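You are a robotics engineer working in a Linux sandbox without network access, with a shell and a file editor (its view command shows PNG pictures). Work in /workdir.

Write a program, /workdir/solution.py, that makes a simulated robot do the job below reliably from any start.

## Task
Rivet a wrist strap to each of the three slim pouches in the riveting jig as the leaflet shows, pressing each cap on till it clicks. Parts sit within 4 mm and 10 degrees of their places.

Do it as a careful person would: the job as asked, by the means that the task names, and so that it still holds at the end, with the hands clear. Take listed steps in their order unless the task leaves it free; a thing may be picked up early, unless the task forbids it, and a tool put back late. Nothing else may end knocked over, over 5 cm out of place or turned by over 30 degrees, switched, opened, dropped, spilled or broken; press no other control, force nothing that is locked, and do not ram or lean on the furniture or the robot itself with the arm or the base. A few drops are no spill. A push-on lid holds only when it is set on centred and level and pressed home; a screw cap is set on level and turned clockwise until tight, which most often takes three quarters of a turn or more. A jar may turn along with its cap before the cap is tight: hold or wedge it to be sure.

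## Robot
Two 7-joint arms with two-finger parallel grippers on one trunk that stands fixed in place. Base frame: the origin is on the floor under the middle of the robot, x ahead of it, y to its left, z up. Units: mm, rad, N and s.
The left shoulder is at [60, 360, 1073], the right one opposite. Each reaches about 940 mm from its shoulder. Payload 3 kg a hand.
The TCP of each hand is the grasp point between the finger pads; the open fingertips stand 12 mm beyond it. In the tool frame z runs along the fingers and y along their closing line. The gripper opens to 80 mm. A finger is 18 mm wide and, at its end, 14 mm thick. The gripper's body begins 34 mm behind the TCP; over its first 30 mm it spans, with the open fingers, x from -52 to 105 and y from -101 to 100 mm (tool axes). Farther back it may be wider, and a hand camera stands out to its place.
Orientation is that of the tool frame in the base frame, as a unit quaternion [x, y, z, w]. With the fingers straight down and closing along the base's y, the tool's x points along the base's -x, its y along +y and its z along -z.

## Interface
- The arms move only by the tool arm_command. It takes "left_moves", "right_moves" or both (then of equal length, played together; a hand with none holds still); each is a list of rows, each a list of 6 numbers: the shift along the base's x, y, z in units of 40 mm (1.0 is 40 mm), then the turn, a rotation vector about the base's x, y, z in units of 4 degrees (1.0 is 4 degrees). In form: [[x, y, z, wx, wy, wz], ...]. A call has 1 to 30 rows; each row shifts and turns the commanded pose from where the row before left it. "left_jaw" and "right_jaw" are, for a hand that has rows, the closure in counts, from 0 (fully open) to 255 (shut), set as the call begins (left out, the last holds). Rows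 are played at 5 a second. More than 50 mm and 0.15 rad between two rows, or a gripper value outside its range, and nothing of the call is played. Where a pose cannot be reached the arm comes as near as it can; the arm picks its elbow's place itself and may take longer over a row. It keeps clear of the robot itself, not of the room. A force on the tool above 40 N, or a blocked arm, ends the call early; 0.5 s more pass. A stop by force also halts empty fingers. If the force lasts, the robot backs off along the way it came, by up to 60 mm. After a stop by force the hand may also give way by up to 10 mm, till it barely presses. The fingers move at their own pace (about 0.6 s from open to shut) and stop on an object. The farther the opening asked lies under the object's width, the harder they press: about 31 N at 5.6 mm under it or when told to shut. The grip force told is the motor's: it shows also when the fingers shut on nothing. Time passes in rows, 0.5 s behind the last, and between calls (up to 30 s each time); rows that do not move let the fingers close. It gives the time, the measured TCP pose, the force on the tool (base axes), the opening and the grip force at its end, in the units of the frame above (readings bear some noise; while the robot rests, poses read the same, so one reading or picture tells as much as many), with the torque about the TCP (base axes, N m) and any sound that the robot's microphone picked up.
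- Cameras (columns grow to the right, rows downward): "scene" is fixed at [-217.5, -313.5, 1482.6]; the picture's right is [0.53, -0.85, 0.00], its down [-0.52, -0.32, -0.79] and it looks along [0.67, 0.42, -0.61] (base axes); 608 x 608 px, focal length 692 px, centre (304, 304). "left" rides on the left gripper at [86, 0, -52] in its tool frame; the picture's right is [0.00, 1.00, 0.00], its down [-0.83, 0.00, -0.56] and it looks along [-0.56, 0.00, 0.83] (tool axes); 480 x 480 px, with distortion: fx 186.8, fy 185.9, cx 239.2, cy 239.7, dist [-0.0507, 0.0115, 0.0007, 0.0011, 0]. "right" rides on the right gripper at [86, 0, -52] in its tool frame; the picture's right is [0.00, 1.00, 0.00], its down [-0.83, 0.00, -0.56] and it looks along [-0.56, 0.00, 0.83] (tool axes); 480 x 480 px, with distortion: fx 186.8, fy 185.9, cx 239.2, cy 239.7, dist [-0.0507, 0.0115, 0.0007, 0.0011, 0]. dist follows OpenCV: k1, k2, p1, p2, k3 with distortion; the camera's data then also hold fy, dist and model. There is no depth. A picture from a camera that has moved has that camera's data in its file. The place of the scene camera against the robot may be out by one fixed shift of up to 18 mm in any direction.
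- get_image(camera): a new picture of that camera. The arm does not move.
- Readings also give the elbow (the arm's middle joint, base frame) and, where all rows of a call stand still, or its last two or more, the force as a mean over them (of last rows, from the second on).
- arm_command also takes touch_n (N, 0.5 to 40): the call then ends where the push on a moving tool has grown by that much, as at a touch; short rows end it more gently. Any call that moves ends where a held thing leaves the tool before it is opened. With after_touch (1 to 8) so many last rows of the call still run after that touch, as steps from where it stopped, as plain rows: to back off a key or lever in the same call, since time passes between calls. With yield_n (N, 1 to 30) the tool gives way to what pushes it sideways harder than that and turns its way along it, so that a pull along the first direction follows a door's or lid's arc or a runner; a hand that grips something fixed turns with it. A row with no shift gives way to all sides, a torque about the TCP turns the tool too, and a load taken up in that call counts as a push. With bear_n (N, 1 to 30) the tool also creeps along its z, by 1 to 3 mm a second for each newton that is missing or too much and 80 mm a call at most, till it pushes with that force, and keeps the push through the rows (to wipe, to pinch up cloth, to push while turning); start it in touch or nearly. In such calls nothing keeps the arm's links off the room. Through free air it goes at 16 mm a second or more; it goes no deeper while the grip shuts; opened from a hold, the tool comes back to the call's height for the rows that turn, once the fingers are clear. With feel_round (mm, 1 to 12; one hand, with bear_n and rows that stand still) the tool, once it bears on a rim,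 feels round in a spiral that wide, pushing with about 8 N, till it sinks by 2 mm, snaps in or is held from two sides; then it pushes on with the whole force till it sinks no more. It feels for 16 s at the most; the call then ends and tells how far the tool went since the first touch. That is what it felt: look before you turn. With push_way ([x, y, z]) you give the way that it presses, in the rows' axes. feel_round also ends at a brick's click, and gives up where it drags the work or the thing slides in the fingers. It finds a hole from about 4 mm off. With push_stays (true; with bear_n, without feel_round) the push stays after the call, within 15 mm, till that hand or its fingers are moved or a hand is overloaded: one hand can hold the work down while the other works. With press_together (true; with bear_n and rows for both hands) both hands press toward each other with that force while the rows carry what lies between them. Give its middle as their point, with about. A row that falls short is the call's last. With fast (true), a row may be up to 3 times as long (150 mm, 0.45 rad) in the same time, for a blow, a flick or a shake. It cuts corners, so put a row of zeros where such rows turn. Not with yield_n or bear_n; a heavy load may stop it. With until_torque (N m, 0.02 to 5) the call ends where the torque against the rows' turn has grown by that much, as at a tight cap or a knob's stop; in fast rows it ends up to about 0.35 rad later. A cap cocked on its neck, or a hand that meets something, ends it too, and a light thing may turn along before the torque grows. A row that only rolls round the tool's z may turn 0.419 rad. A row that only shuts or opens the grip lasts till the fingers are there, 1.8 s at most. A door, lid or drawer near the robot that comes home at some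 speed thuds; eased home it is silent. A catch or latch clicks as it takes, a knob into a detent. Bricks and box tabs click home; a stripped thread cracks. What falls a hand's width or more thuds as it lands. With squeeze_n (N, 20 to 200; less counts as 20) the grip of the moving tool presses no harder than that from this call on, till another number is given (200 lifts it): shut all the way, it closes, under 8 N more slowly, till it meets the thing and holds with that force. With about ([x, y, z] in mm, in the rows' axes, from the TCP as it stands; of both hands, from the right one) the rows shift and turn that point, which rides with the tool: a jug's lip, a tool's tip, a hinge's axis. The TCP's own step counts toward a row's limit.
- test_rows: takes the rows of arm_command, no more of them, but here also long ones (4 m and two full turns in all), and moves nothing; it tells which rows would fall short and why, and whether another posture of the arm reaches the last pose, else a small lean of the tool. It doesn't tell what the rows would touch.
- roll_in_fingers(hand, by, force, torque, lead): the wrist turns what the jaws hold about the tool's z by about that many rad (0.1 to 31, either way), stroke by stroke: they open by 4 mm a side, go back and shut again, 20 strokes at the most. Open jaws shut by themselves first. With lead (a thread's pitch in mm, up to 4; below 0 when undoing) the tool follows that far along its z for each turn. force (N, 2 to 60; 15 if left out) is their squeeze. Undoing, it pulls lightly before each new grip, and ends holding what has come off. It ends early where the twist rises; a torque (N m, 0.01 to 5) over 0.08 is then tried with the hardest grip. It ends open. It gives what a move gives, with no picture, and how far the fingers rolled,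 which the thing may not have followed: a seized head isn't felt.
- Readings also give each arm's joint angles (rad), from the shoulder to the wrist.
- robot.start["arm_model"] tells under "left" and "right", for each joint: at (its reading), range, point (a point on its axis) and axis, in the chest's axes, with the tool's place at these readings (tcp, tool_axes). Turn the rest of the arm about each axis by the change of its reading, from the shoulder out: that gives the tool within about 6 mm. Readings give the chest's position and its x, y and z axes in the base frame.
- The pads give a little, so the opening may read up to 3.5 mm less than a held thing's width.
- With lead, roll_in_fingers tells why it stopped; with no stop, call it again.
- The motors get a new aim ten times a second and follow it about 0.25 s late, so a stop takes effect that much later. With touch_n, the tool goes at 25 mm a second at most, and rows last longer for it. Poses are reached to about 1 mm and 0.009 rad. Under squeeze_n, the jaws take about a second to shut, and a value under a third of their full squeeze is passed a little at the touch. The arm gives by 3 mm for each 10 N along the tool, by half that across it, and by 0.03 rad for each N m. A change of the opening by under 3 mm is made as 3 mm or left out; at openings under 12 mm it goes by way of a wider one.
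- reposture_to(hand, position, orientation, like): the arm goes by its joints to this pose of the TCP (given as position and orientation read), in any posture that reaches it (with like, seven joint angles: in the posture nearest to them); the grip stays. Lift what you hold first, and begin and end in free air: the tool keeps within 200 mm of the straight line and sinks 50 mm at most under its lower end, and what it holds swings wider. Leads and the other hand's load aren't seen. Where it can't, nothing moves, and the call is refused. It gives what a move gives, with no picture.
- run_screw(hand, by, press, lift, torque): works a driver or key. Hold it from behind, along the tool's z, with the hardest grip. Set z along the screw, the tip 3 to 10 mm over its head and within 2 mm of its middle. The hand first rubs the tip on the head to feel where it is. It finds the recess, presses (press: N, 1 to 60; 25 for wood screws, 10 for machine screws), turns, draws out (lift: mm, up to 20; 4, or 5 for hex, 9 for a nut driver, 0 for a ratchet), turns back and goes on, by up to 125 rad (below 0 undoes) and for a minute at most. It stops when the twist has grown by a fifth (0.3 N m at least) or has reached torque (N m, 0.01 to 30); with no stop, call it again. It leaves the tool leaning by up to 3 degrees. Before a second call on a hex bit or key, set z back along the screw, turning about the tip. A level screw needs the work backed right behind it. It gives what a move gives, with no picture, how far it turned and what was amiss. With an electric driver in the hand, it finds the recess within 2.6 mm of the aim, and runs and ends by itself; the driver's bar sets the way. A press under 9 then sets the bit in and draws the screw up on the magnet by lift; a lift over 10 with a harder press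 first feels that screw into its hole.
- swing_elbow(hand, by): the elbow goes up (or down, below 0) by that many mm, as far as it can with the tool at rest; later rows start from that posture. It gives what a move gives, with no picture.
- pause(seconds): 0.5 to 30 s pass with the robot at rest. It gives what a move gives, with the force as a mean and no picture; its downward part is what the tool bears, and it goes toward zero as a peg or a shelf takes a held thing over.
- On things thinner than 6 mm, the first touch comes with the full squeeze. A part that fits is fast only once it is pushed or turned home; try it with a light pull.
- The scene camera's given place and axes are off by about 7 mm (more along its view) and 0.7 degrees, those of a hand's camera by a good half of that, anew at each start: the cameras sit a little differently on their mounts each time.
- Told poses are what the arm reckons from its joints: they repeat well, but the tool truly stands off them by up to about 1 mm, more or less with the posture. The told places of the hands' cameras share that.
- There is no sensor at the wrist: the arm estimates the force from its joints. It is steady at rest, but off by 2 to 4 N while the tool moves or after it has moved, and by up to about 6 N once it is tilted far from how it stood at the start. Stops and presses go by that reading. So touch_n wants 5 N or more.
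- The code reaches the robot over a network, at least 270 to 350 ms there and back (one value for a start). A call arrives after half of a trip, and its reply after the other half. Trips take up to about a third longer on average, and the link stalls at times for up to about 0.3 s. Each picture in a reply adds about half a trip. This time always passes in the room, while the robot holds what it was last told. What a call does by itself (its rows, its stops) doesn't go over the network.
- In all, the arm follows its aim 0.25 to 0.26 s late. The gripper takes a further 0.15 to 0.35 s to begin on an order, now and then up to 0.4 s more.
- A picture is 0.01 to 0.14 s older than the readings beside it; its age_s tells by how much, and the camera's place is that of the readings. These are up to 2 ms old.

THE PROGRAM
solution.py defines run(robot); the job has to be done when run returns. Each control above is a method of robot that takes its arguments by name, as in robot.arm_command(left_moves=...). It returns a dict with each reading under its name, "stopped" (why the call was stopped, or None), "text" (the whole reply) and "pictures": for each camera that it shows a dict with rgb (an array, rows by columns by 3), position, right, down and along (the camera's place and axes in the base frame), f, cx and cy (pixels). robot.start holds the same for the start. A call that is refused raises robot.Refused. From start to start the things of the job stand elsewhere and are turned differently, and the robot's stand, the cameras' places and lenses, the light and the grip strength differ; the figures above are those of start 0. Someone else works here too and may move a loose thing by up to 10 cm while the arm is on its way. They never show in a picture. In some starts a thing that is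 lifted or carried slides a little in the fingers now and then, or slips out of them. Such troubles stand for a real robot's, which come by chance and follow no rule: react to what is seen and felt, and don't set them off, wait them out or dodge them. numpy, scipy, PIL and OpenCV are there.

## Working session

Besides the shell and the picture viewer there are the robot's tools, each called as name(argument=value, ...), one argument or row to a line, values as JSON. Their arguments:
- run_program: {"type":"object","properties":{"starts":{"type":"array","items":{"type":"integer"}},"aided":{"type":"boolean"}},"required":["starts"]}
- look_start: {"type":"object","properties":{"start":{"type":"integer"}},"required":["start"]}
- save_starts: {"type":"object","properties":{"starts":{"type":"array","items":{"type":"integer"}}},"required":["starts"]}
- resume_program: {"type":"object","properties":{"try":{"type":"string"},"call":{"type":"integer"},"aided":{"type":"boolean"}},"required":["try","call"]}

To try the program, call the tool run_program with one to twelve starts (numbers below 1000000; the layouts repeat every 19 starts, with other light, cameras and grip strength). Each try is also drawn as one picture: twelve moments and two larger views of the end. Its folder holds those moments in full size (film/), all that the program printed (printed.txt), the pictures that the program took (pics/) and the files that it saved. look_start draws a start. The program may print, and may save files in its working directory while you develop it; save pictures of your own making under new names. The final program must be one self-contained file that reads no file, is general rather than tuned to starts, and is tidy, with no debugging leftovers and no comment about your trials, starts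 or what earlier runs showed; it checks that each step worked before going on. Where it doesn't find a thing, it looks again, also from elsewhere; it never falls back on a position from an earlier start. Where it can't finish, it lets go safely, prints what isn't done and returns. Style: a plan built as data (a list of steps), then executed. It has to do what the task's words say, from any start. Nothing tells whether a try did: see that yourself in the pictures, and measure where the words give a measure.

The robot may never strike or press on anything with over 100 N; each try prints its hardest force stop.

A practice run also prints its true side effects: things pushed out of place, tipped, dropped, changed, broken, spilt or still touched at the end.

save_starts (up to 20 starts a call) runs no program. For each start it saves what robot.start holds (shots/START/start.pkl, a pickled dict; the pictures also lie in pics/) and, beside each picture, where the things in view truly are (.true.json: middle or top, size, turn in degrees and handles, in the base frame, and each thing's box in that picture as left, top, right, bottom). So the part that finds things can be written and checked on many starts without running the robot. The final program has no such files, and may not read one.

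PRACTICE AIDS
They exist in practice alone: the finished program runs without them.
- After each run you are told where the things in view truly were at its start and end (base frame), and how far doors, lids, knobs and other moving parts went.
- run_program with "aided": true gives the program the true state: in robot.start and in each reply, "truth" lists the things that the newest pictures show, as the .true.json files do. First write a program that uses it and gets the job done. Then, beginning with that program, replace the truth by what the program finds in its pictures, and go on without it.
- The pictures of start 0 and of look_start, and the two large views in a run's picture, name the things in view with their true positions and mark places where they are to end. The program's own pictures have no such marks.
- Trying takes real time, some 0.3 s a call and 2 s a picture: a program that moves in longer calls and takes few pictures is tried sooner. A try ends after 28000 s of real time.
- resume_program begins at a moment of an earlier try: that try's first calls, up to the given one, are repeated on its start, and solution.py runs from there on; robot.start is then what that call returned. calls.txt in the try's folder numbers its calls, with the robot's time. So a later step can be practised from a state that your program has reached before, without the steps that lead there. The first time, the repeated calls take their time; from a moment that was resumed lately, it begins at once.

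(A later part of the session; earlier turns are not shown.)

View /workdir/tmp/a.png

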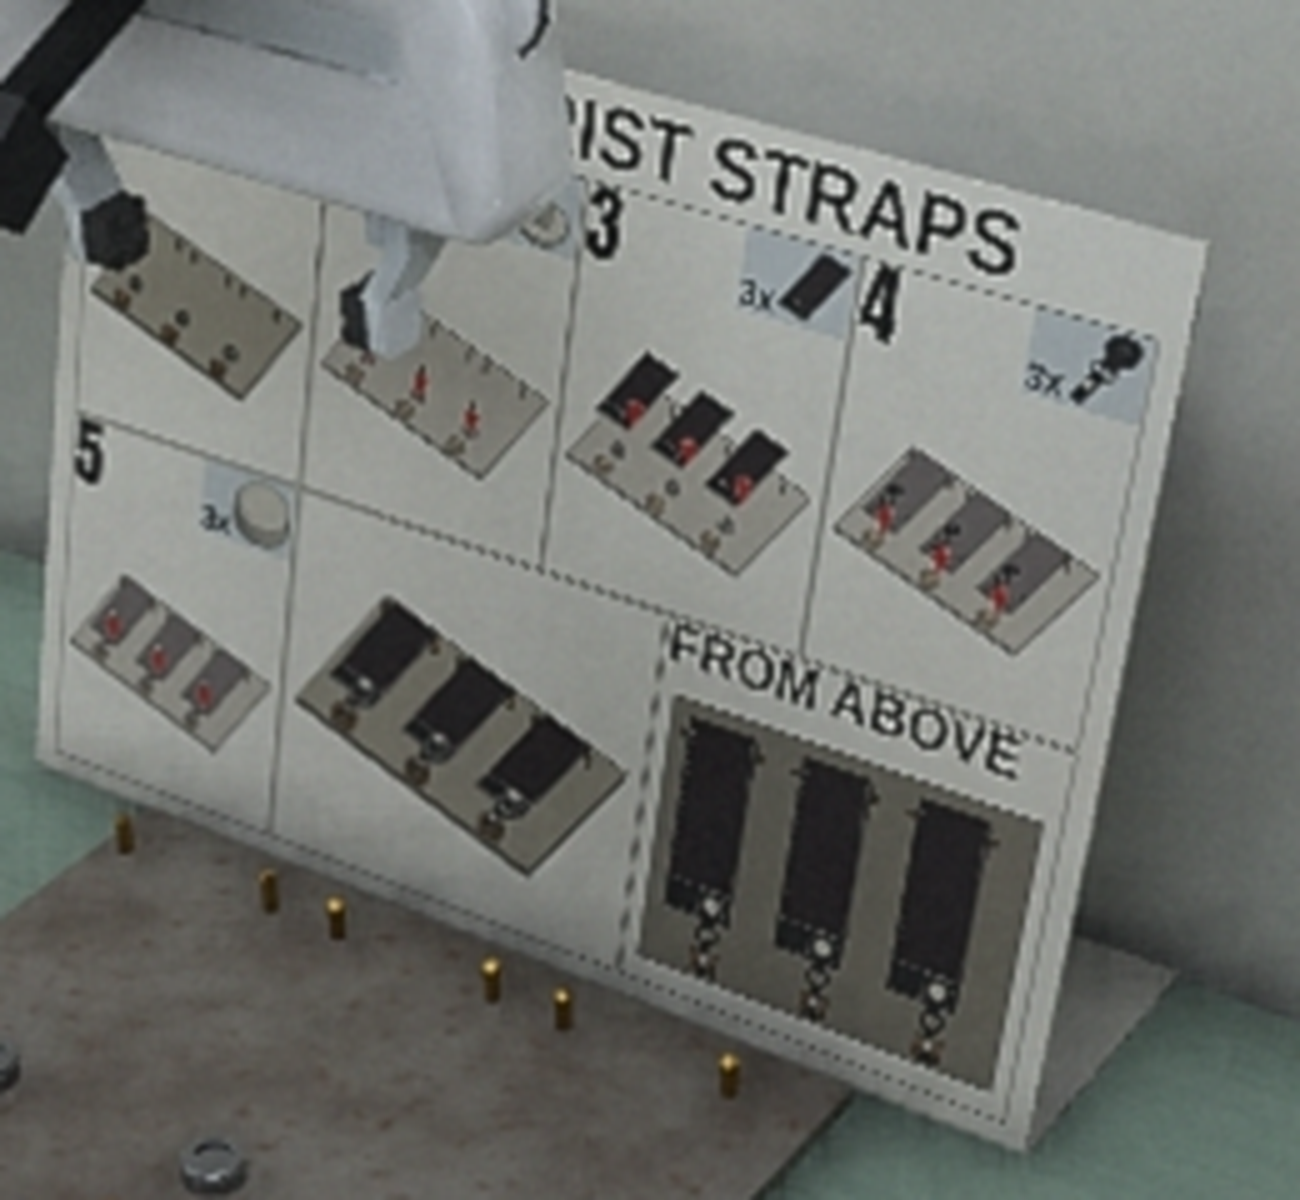

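View /workdir/tmp/b.png

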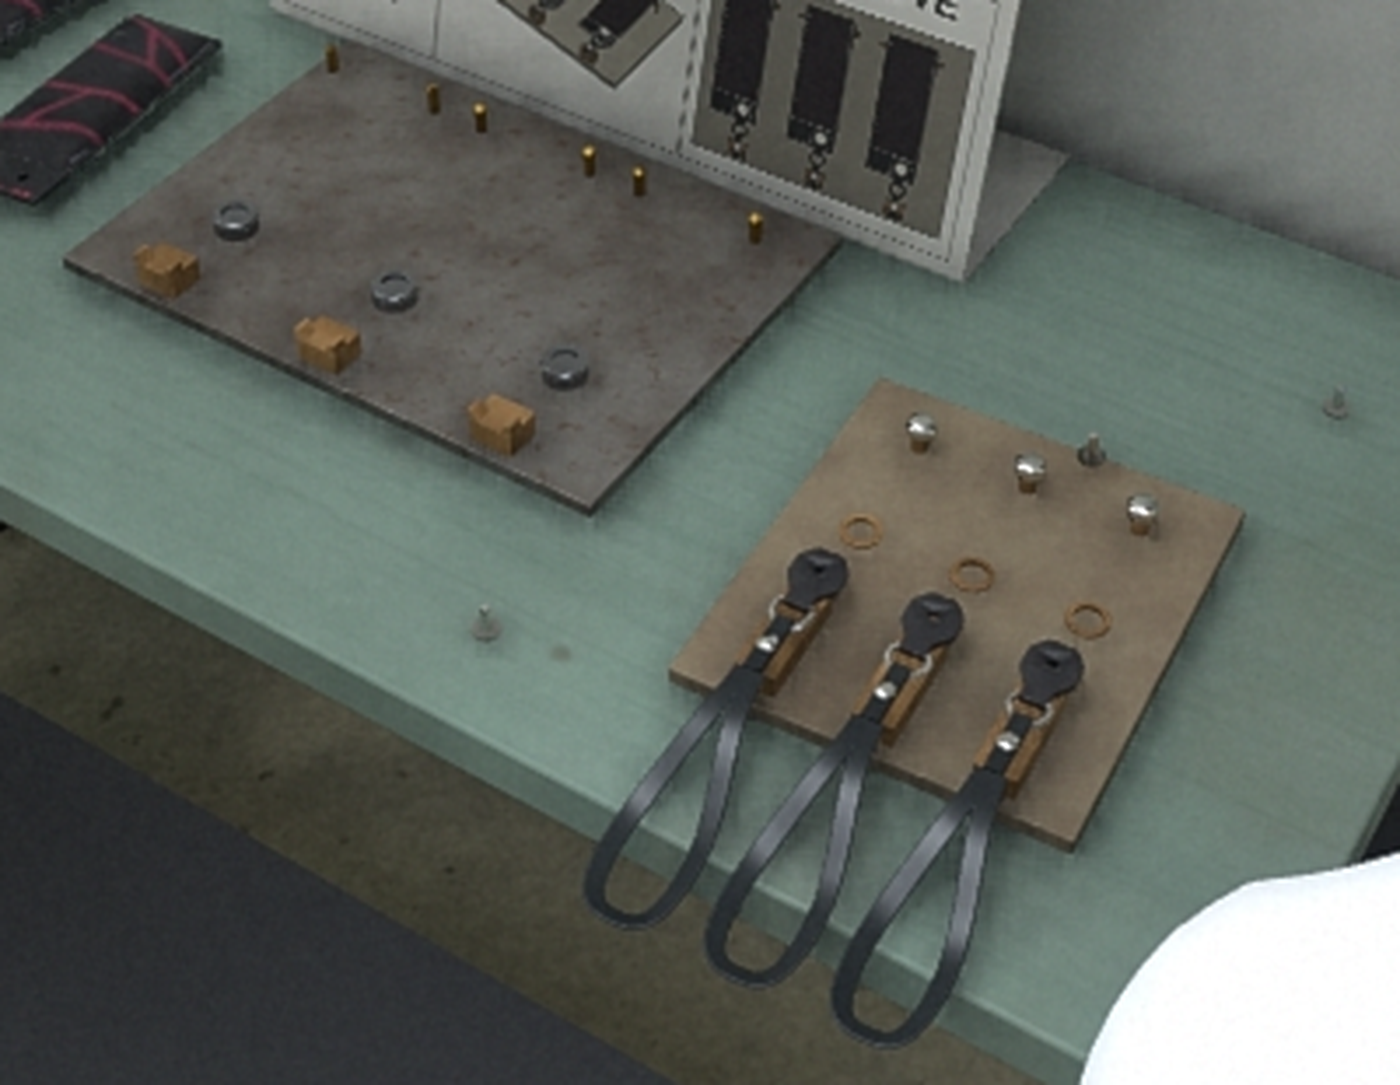

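View /workdir/tmp/c.png

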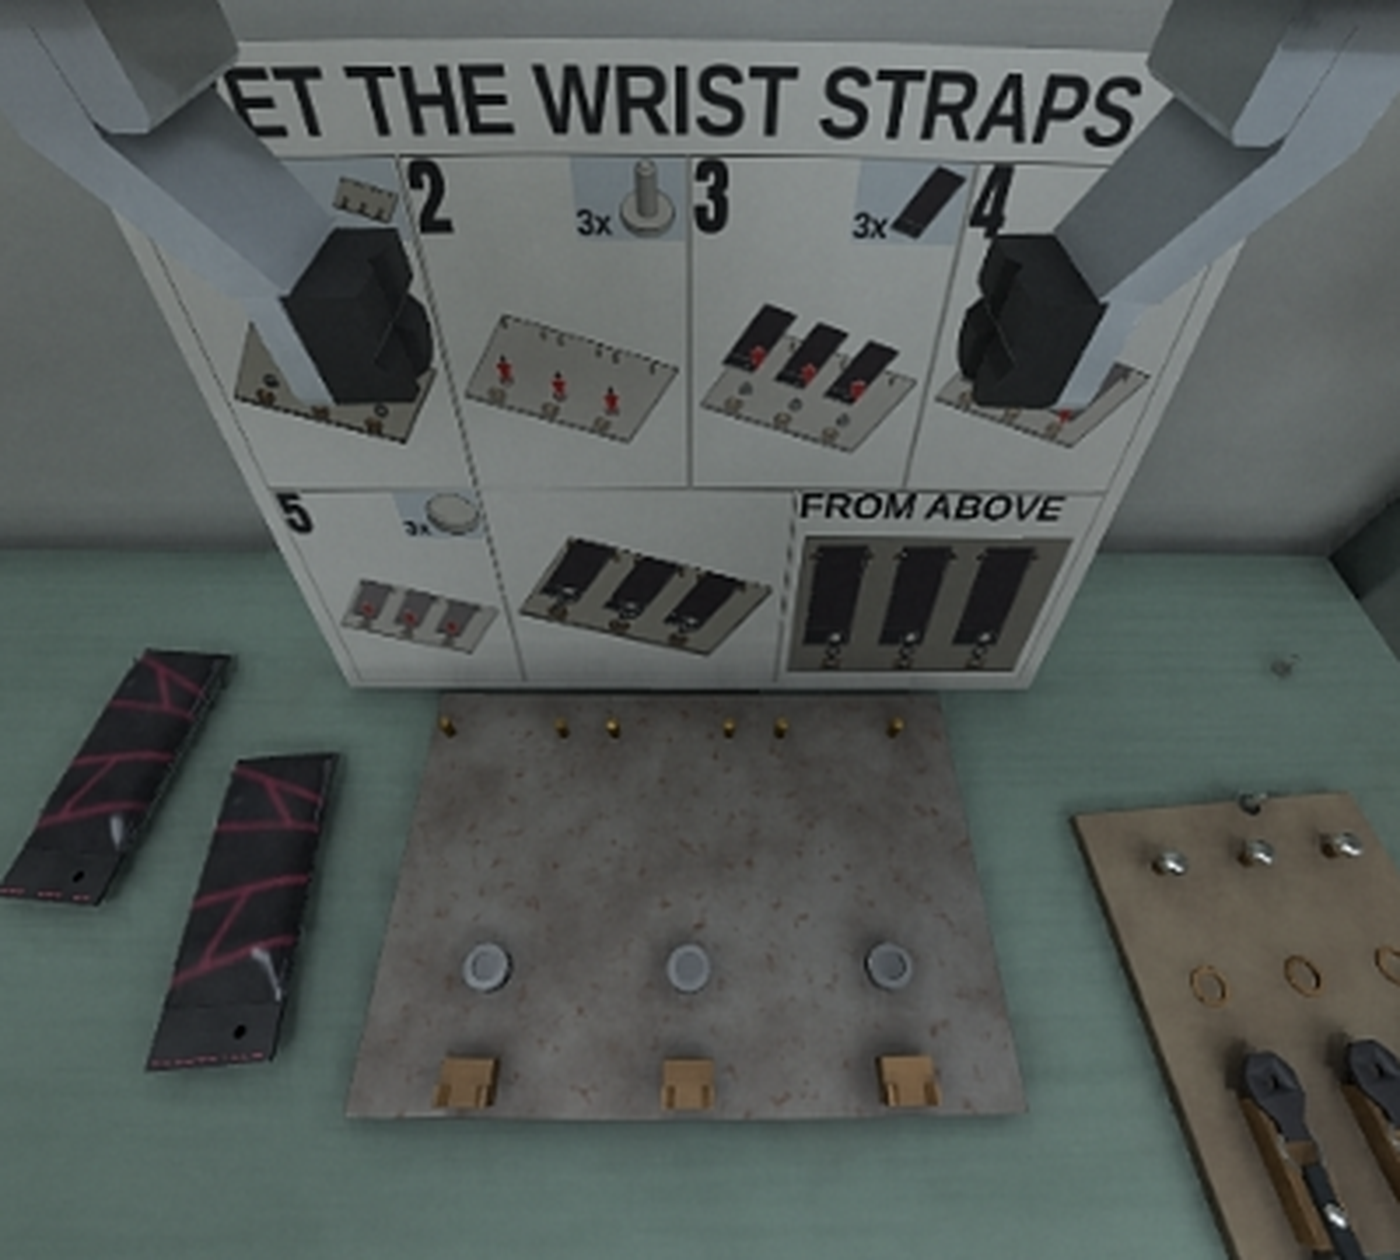

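```bash
cd /workdir; python3 -c "
from PIL import Image
for g in range(3):
    W=Image.new('RGB',(608*3,608*3 if g==2 else 608*2))
    ids=list(range(g*6,g*6+6)) if g<2 else list(range(12,19))
    for k,i in enumerate(ids):
        W.paste(Image.open(f'shots/{i}/pics/000_scene.png'),((k%3)*608,(k//3)*608))
    W.save(f'tmp/s{g}.png')
"
python3 - <<'E'
import json,pickle
for i in range(19):
    s=pickle.load(open(f'/workdir/shots/{i}/start.pkl','rb'))
    print('---',i,s['left_position'],s['right_position'],s['chest position'], s['pictures']['scene']['position'],s['pictures']['scene']['f'],s['pictures']['left']['f'])
    seen=set()
    L=[]
    for c in ['scene','left','right']:
        for t in json.load(open(f'/workdir/shots/{i}/pics/000_{c}.true.json'))['things']:
            k=(t['name'],tuple(t['centre']))
            if k in seen: continue
            seen.add(k); L.append(t)
    L.sort(key=lambda t:t['name'])
    last=None
    for t in L:
        if t['name']!=last: print('\n  ',t['name'],t.get('size'),end=': '); last=t['name']
        print([int(v) for v in t['centre']],t.get('yaw'),t.get('tilt') or '',end='; ')
    print()
E
```

```text
--- 0 [466.5, 262.1, 1049.9] [584.9, -190.0, 995.2] [0.1, -0.1, 1072.9] [-217.5 -313.5 1482.6] 691.5 186.8

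   rivet board [170.0, 190.0, 22.0]: [406, -37, 751] -86.0 ; 
   rivet cap [13.0, 13.0, 7.0]: [465, 17, 763] -86.0 ; [468, -33, 763] -86.0 ; [471, -83, 763] -86.0 ; 
   rivet post [12.0, 12.0, 15.0]: [289, 116, 747] -100.0 ; [592, -124, 747] 124.0 ; [498, -48, 756] -77.0 ; 
   riveting jig [300.0, 210.0, 28.0]: [465, 265, 754] -90.0 ; 
   short strap tab [67.0, 22.0, 5.0]: [346, 9, 763] -176.0 ; [350, -41, 763] -176.0 ; [353, -91, 763] -176.0 ; 
   short wrist strap None: [264, -97, 750] None ; 
   slim pouch [151.0, 56.0, 22.0]: [453, 487, 751] -175.0 ; [522, 589, 751] 176.0 ; [391, 734, 751] 57.0 ; 
   strap leaflet [420.0, 115.0, 296.0]: [634, 265, 888] -90.0 ; 
--- 1 [542.4, 172.2, 998.9] [445.1, -192.8, 1034.0] [0.1, 0.0, 1073.1] [ -31.8  811.2 1607.4] 643.0 186.8

   rivet board [170.0, 190.0, 22.0]: [462, -79, 751] -90.0 ; 
   rivet cap [13.0, 13.0, 7.0]: [524, -29, 763] -90.0 ; [524, -79, 763] -90.0 ; [524, -129, 763] -90.0 ; 
   rivet post [12.0, 12.0, 15.0]: [650, -149, 747] -57.0 ; [314, 167, 747] 14.0 ; [488, -233, 747] 4.0 ; 
   riveting jig [300.0, 210.0, 28.0]: [465, 215, 754] -90.0 ; 
   short strap tab [67.0, 22.0, 5.0]: [406, -29, 763] -180.0 ; [406, -79, 763] -180.0 ; [406, -129, 763] -180.0 ; 
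   short wrist strap None: [316, -129, 751] None ; 
   slim pouch [151.0, 56.0, 22.0]: [415, 443, 751] 172.0 ; [513, 532, 751] -179.0 ; [399, 722, 751] -176.0 ; 
   strap leaflet [420.0, 115.0, 296.0]: [634, 215, 888] -90.0 ; 
--- 2 [609.4, 0.7, 1015.4] [463.2, -387.8, 1013.0] [0.3, 0.1, 1072.9] [  10.7 -628.5 1378.3] 705.2 186.8

   rivet board [170.0, 190.0, 22.0]: [421, -272, 751] -75.0 ; 
   rivet cap [13.0, 13.0, 7.0]: [467, -208, 763] -75.0 ; [480, -256, 763] -75.0 ; [494, -304, 763] -75.0 ; 
   rivet post [12.0, 12.0, 15.0]: [442, -161, 744] -148.0 109; [594, -279, 747] 172.0 ; [326, -212, 756] -74.0 ; 
   riveting jig [300.0, 210.0, 28.0]: [465, 65, 754] -90.0 ; 
   short strap tab [67.0, 22.0, 5.0]: [353, -239, 763] -165.0 ; [366, -287, 763] -165.0 ; [380, -336, 763] -165.0 ; 
   short wrist strap None: [293, -359, 751] None ; 
   slim pouch [151.0, 56.0, 22.0]: [590, 348, 751] -163.0 ; [369, 343, 751] -6.0 ; [431, 510, 751] 172.0 ; 
   strap leaflet [420.0, 115.0, 296.0]: [635, 65, 888] -90.0 ; 
--- 3 [406.0, 59.9, 1049.5] [561.1, -365.4, 1049.4] [-0.0, -0.1, 1073.0] [ -96.8  774.  1558.9] 588.4 186.8

   rivet board [170.0, 190.0, 22.0]: [490, -190, 751] -90.0 ; 
   rivet cap [13.0, 13.0, 7.0]: [552, -140, 763] -90.0 ; [552, -190, 763] -90.0 ; [552, -240, 763] -90.0 ; 
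   rivet post [12.0, 12.0, 15.0]: [623, -243, 747] 28.0 ; [277, -197, 747] -164.0 ; [482, -65, 747] -164.0 ; 
   riveting jig [300.0, 210.0, 28.0]: [465, 115, 754] -90.0 ; 
   short strap tab [67.0, 22.0, 5.0]: [434, -140, 763] -180.0 ; [434, -190, 763] -180.0 ; [434, -240, 763] -180.0 ; 
   short wrist strap None: [344, -140, 751] None ; 
   slim pouch [151.0, 56.0, 22.0]: [389, 336, 751] 169.0 ; [536, 443, 751] 165.0 ; [449, 597, 751] -164.0 ; 
   strap leaflet [420.0, 115.0, 296.0]: [634, 115, 888] -90.0 ; 
--- 4 [407.9, 47.9, 1074.6] [403.9, -425.3, 1057.2] [-0.1, -0.1, 1073.1] [ 145.  -838.  1091.1] 823.4 186.8

   rivet board [170.0, 190.0, 22.0]: [435, -245, 751] -85.0 ; 
   rivet cap [13.0, 13.0, 7.0]: [493, -189, 763] -85.0 ; [497, -239, 763] -85.0 ; [502, -289, 763] -85.0 ; 
   rivet post [12.0, 12.0, 15.0]: [381, -365, 747] 15.0 ; [443, -122, 747] -104.0 ; [543, -179, 744] 109.0 109; 
   riveting jig [300.0, 210.0, 28.0]: [465, 65, 754] -90.0 ; 
   short strap tab [67.0, 22.0, 5.0]: [375, -200, 763] -175.0 ; [379, -250, 763] -175.0 ; [384, -300, 763] -175.0 ; 
   short wrist strap None: [295, -308, 751] None ; 
   slim pouch [151.0, 56.0, 22.0]: [427, 288, 751] 172.0 ; [589, 402, 751] 171.0 ; [354, 504, 751] 176.0 ; 
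   strap leaflet [420.0, 115.0, 296.0]: [635, 65, 888] -90.0 ; 
--- 5 [562.5, 99.2, 1059.2] [543.2, -341.0, 1057.8] [0.2, 0.2, 1072.9] [  34.1 -733.3 1176.9] 835.2 186.8

   rivet board [170.0, 190.0, 22.0]: [469, -202, 751] -93.0 ; 
   rivet cap [13.0, 13.0, 7.0]: [533, -155, 763] -93.0 ; [531, -205, 763] -93.0 ; [529, -255, 763] -93.0 ; 
   rivet post [12.0, 12.0, 15.0]: [565, -326, 747] -68.0 ; [519, -103, 744] -49.0 109; [306, -24, 747] -64.0 ; 
   riveting jig [300.0, 210.0, 28.0]: [465, 115, 754] -90.0 ; 
   short strap tab [67.0, 22.0, 5.0]: [415, -150, 763] 177.0 ; [413, -200, 763] 177.0 ; [410, -250, 763] 177.0 ; 
   short wrist strap None: [321, -246, 751] None ; 
   slim pouch [151.0, 56.0, 22.0]: [482, 323, 751] 180.0 ; [593, 452, 751] -174.0 ; [559, 586, 751] -74.0 ; 
   strap leaflet [420.0, 115.0, 296.0]: [634, 115, 888] -90.0 ; 
--- 6 [535.2, 146.0, 1021.1] [587.4, -353.0, 991.1] [0.1, 0.1, 1073.2] [ 179.  -626.6 1414.6] 691.0 186.8

   rivet board [170.0, 190.0, 22.0]: [540, -140, 751] -90.0 ; 
   rivet cap [13.0, 13.0, 7.0]: [602, -90, 763] -90.0 ; [602, -140, 763] -90.0 ; [602, -190, 763] -90.0 ; 
   rivet post [12.0, 12.0, 15.0]: [709, -77, 747] 76.0 ; [506, -267, 747] 166.0 ; [550, -261, 747] 176.0 ; 
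   riveting jig [300.0, 210.0, 28.0]: [515, 165, 754] -90.0 ; 
   short strap tab [67.0, 22.0, 5.0]: [484, -90, 763] -180.0 ; [484, -140, 763] -180.0 ; [484, -190, 763] -180.0 ; 
   short wrist strap None: [394, -190, 751] None ; 
   slim pouch [151.0, 56.0, 22.0]: [453, 379, 751] -167.0 ; [447, 494, 751] -170.0 ; [435, 617, 751] -27.0 ; 
   strap leaflet [420.0, 115.0, 296.0]: [684, 165, 888] -90.0 ; 
--- 7 [478.5, 79.5, 986.6] [539.2, -417.3, 989.5] [-0.1, 0.1, 1072.9] [ 205.2 -819.4 1090.9] 776.2 186.8

   rivet board [170.0, 190.0, 22.0]: [545, -271, 751] -92.0 ; 
   rivet cap [13.0, 13.0, 7.0]: [609, -223, 763] -92.0 ; [607, -273, 763] -92.0 ; [606, -323, 763] -92.0 ; 
   rivet post [12.0, 12.0, 15.0]: [592, -141, 747] 173.0 ; [533, -121, 747] 120.0 ; [572, -245, 756] -145.0 ; 
   riveting jig [300.0, 210.0, 28.0]: [515, 65, 754] -90.0 ; 
   short strap tab [67.0, 22.0, 5.0]: [491, -219, 763] 178.0 ; [489, -269, 763] 178.0 ; [487, -319, 763] 178.0 ; 
   short wrist strap None: [398, -316, 751] None ; 
   slim pouch [151.0, 56.0, 22.0]: [504, 277, 751] -175.0 ; [427, 499, 751] 111.0 ; [640, 518, 751] 151.0 ; 
   strap leaflet [420.0, 115.0, 296.0]: [685, 65, 888] -90.0 ; 
--- 8 [635.1, 161.4, 1071.6] [601.5, -303.3, 1003.4] [-0.1, -0.1, 1073.1] [ 117.8  915.4 1515.5] 565.4 186.8

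   rivet board [170.0, 190.0, 22.0]: [457, -140, 751] -87.0 ; 
   rivet cap [13.0, 13.0, 7.0]: [517, -88, 763] -87.0 ; [519, -138, 763] -87.0 ; [521, -188, 763] -87.0 ; 
   rivet post [12.0, 12.0, 15.0]: [442, -13, 747] 3.0 ; [474, -282, 747] 48.0 ; [584, -129, 747] -141.0 ; 
   riveting jig [300.0, 210.0, 28.0]: [465, 165, 754] -90.0 ; 
   short strap tab [67.0, 22.0, 5.0]: [398, -93, 763] -177.0 ; [401, -143, 763] -177.0 ; [403, -193, 763] -177.0 ; 
   short wrist strap None: [314, -197, 751] None ; 
   slim pouch [151.0, 56.0, 22.0]: [484, 379, 751] -180.0 ; [497, 509, 751] 33.0 ; [476, 663, 751] -161.0 ; 
   strap leaflet [420.0, 115.0, 296.0]: [634, 165, 888] -90.0 ; 
--- 9 [630.2, 186.1, 997.0] [543.8, -252.1, 1000.1] [-0.0, 0.0, 1073.1] [  63.3  849.6 1367.6] 611.2 186.8

   rivet board [170.0, 190.0, 22.0]: [558, -167, 751] -96.0 ; 
   rivet cap [13.0, 13.0, 7.0]: [625, -123, 763] -96.0 ; [620, -173, 763] -96.0 ; [615, -223, 763] -96.0 ; 
   rivet post [12.0, 12.0, 15.0]: [446, 125, 747] 178.0 ; [693, -265, 747] 60.0 ; 
   riveting jig [300.0, 210.0, 28.0]: [615, 115, 754] -90.0 ; 
   short strap tab [67.0, 22.0, 5.0]: [507, -112, 763] 174.0 ; [502, -161, 763] 174.0 ; [497, -211, 763] 174.0 ; 
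   short wrist strap None: [408, -202, 749] None ; [413, -153, 750] None ; 
   slim pouch [151.0, 56.0, 22.0]: [623, 353, 751] -169.0 ; [717, 494, 751] 102.0 ; [528, 519, 751] -109.0 ; 
   strap leaflet [420.0, 115.0, 296.0]: [784, 115, 888] -90.0 ; 
--- 10 [499.8, 127.2, 1005.1] [602.0, -277.7, 1041.7] [0.0, 0.0, 1073.2] [ -11.5  789.8 1458. ] 641.4 186.8

   rivet board [170.0, 190.0, 22.0]: [615, -180, 751] -102.0 ; 
   rivet cap [13.0, 13.0, 7.0]: [686, -144, 763] -102.0 ; [676, -193, 763] -102.0 ; [665, -242, 763] -102.0 ; 
   rivet post [12.0, 12.0, 15.0]: [417, -228, 747] 27.0 ; [550, -16, 747] 148.0 ; [712, -163, 756] -92.0 ; 
   riveting jig [300.0, 210.0, 28.0]: [565, 165, 754] -90.0 ; 
   short strap tab [67.0, 22.0, 5.0]: [571, -119, 763] 168.0 ; [560, -168, 763] 168.0 ; [549, -217, 763] 168.0 ; 
   short wrist strap None: [462, -198, 751] None ; 
   slim pouch [151.0, 56.0, 22.0]: [489, 389, 751] -4.0 ; [477, 511, 751] -167.0 ; [679, 549, 751] 69.0 ; 
   strap leaflet [420.0, 115.0, 296.0]: [734, 165, 888] -90.0 ; 
--- 11 [479.1, 76.6, 998.0] [564.7, -273.9, 1015.4] [0.1, 0.0, 1073.0] [ 176.1 -670.2 1056.3] 663.2 186.8

   rivet board [170.0, 190.0, 22.0]: [423, -202, 751] -84.0 ; 
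   rivet cap [13.0, 13.0, 7.0]: [480, -146, 763] -84.0 ; [485, -196, 763] -84.0 ; [490, -246, 763] -84.0 ; 
   rivet post [12.0, 12.0, 15.0]: [453, -121, 756] 152.0 ; [530, -150, 744] 115.0 109; [582, -78, 747] -61.0 ; 
   riveting jig [300.0, 210.0, 28.0]: [515, 115, 754] -90.0 ; 
   short strap tab [67.0, 22.0, 5.0]: [362, -158, 763] -174.0 ; [367, -208, 763] -174.0 ; [372, -257, 763] -174.0 ; 
   short wrist strap None: [285, -266, 744] None ; 
   slim pouch [151.0, 56.0, 22.0]: [481, 342, 751] -167.0 ; [641, 444, 751] -174.0 ; [577, 576, 751] 52.0 ; 
   strap leaflet [420.0, 115.0, 296.0]: [684, 115, 888] -90.0 ; 
--- 12 [581.6, 214.8, 1007.1] [472.1, -261.1, 1043.2] [-0.1, -0.0, 1073.1] [  50.6 -584.7 1259.6] 762.1 186.8

   rivet board [170.0, 190.0, 22.0]: [473, -60, 751] -73.0 ; 
   rivet cap [13.0, 13.0, 7.0]: [518, 6, 763] -73.0 ; [532, -42, 763] -73.0 ; [547, -90, 763] -73.0 ; 
   rivet post [12.0, 12.0, 15.0]: [557, -193, 747] 4.0 ; [410, -229, 747] 139.0 ; [460, 6, 756] 159.0 ; 
   riveting jig [300.0, 210.0, 28.0]: [515, 215, 754] -90.0 ; 
   short strap tab [67.0, 22.0, 5.0]: [404, -29, 763] -163.0 ; [419, -77, 763] -163.0 ; [434, -124, 763] -163.0 ; 
   short wrist strap None: [348, -151, 751] None ; 
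   slim pouch [151.0, 56.0, 22.0]: [528, 446, 751] -176.0 ; [533, 548, 751] -164.0 ; [593, 691, 751] -139.0 ; 
   strap leaflet [420.0, 115.0, 296.0]: [685, 215, 888] -90.0 ; 
--- 13 [477.9, 83.9, 1071.8] [426.9, -327.6, 1071.8] [-0.1, 0.1, 1073.0] [  13.7 -657.6 1426. ] 534.8 186.8

   rivet cap [13.0, 13.0, 7.0]: [602, -190, 763] -90.0 ; [602, -240, 763] -90.0 ; [602, -290, 763] -90.0 ; 
   rivet post [12.0, 12.0, 15.0]: [387, -340, 747] -50.0 ; [622, -383, 747] 11.0 ; [346, 45, 747] 59.0 ; 
   riveting jig [300.0, 210.0, 28.0]: [515, 65, 754] -90.0 ; 
   short strap tab [67.0, 22.0, 5.0]: [484, -190, 763] -180.0 ; [484, -240, 763] -180.0 ; [484, -290, 763] -180.0 ; 
   short wrist strap None: [394, -290, 751] None ; [394, -240, 751] None ; 
   slim pouch [151.0, 56.0, 22.0]: [481, 300, 751] -170.0 ; [496, 404, 751] 171.0 ; [628, 534, 751] -10.0 ; 
   strap leaflet [420.0, 115.0, 296.0]: [685, 65, 888] -90.0 ; 
--- 14 [480.8, 64.9, 980.4] [569.0, -402.8, 1050.4] [0.2, 0.0, 1073.0] [ -88.5  837.2 1386.1] 653.9 186.8

   rivet board [170.0, 190.0, 22.0]: [445, -224, 751] -90.0 ; 
   rivet cap [13.0, 13.0, 7.0]: [508, -174, 763] -90.0 ; [507, -224, 763] -90.0 ; [507, -274, 763] -90.0 ; 
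   rivet post [12.0, 12.0, 15.0]: [646, -184, 747] -153.0 ; [478, -254, 756] 6.0 ; [611, -226, 747] 158.0 ; 
   riveting jig [300.0, 210.0, 28.0]: [465, 115, 754] -90.0 ; 
   short strap tab [67.0, 22.0, 5.0]: [389, -173, 763] 180.0 ; [389, -223, 763] 180.0 ; [389, -273, 763] 180.0 ; 
   short wrist strap None: [300, -173, 751] None ; 
   slim pouch [151.0, 56.0, 22.0]: [410, 338, 751] -170.0 ; [563, 436, 751] -4.0 ; [385, 611, 751] 18.0 ; 
   strap leaflet [420.0, 115.0, 296.0]: [634, 115, 888] -90.0 ; 
--- 15 [536.1, 238.9, 1046.6] [503.4, -245.6, 1075.5] [0.0, 0.1, 1072.9] [ -31.9  669.9 1502.4] 753.5 186.8

   rivet board [170.0, 190.0, 22.0]: [414, -105, 751] -102.0 ; 
   rivet cap [13.0, 13.0, 7.0]: [485, -69, 763] -102.0 ; [475, -118, 763] -102.0 ; [464, -167, 763] -102.0 ; 
   rivet post [12.0, 12.0, 15.0]: [415, -9, 749] 69.0 40; [556, -151, 747] -87.0 ; [605, -122, 747] -2.0 ; 
   riveting jig [300.0, 210.0, 28.0]: [465, 165, 754] -90.0 ; 
   short strap tab [67.0, 22.0, 5.0]: [370, -44, 763] 168.0 ; [359, -93, 763] 168.0 ; [348, -142, 763] 168.0 ; 
   short wrist strap None: [261, -123, 750] None ; 
   slim pouch [151.0, 56.0, 22.0]: [352, 403, 751] 10.0 ; [571, 466, 751] -10.0 ; [537, 564, 751] -177.0 ; 
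   strap leaflet [420.0, 115.0, 296.0]: [634, 165, 888] -90.0 ; 
--- 16 [563.5, 219.1, 1036.3] [573.2, -342.7, 991.6] [0.0, -0.1, 1073.0] [  -4.  -221.  1707.2] 643.0 186.8

   rivet board [170.0, 190.0, 22.0]: [407, -53, 751] -83.0 ; 
   rivet cap [13.0, 13.0, 7.0]: [463, 4, 763] -83.0 ; [469, -45, 763] -83.0 ; [475, -95, 763] -83.0 ; 
   rivet post [12.0, 12.0, 15.0]: [554, -28, 747] 43.0 ; [626, -167, 747] 106.0 ; [555, -170, 747] 74.0 ; 
   riveting jig [300.0, 210.0, 28.0]: [465, 215, 754] -90.0 ; 
   short strap tab [67.0, 22.0, 5.0]: [345, -10, 763] -173.0 ; [351, -60, 763] -173.0 ; [357, -110, 763] -173.0 ; 
   short wrist strap None: [269, -120, 750] None ; 
   slim pouch [151.0, 56.0, 22.0]: [402, 446, 751] -180.0 ; [491, 532, 751] 168.0 ; [532, 678, 751] 19.0 ; 
   strap leaflet [420.0, 115.0, 296.0]: [635, 215, 888] -90.0 ; 
--- 17 [563.3, 235.2, 1082.3] [543.4, -286.0, 1044.3] [0.1, -0.0, 1072.7] [ 149.   797.1 1549.3] 595.9 186.8

   rivet board [170.0, 190.0, 22.0]: [540, -140, 751] -90.0 ; 
   rivet cap [13.0, 13.0, 7.0]: [602, -90, 763] -90.0 ; [602, -140, 763] -90.0 ; [602, -190, 763] -90.0 ; 
   rivet post [12.0, 12.0, 15.0]: [565, -39, 744] 52.0 109; [545, -18, 747] -124.0 ; [557, -272, 747] -51.0 ; 
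   riveting jig [300.0, 210.0, 28.0]: [515, 165, 754] -90.0 ; 
   short strap tab [67.0, 22.0, 5.0]: [484, -90, 763] 180.0 ; [484, -140, 763] 180.0 ; [484, -190, 763] 180.0 ; 
   short wrist strap None: [394, -190, 751] None ; 
   slim pouch [151.0, 56.0, 22.0]: [474, 385, 751] -14.0 ; [499, 487, 751] -179.0 ; [571, 620, 751] 174.0 ; 
   strap leaflet [420.0, 115.0, 296.0]: [685, 165, 888] -90.0 ; 
--- 18 [552.4, 245.8, 999.5] [525.5, -208.6, 1052.4] [0.1, 0.1, 1073.2] [ 140.   913.8 1594.1] 691.8 186.8

   rivet board [170.0, 190.0, 22.0]: [533, -59, 751] -95.0 ; 
   rivet cap [13.0, 13.0, 7.0]: [598, -15, 763] -95.0 ; [594, -65, 763] -95.0 ; [590, -114, 763] -95.0 ; 
   rivet post [12.0, 12.0, 15.0]: [732, -26, 747] -34.0 ; [623, -91, 756] 2.0 ; [601, 81, 747] -34.0 ; 
   riveting jig [300.0, 210.0, 28.0]: [565, 265, 754] -90.0 ; 
   short strap tab [67.0, 22.0, 5.0]: [480, -5, 763] 175.0 ; [476, -55, 763] 175.0 ; [472, -105, 763] 175.0 ; 
   short wrist strap None: [383, -97, 751] None ; 
   slim pouch [151.0, 56.0, 22.0]: [495, 490, 751] 174.0 ; [462, 601, 751] 171.0 ; [590, 768, 751] 69.0 ; 
   strap leaflet [420.0, 115.0, 296.0]: [735, 265, 888] -90.0 ; 
```

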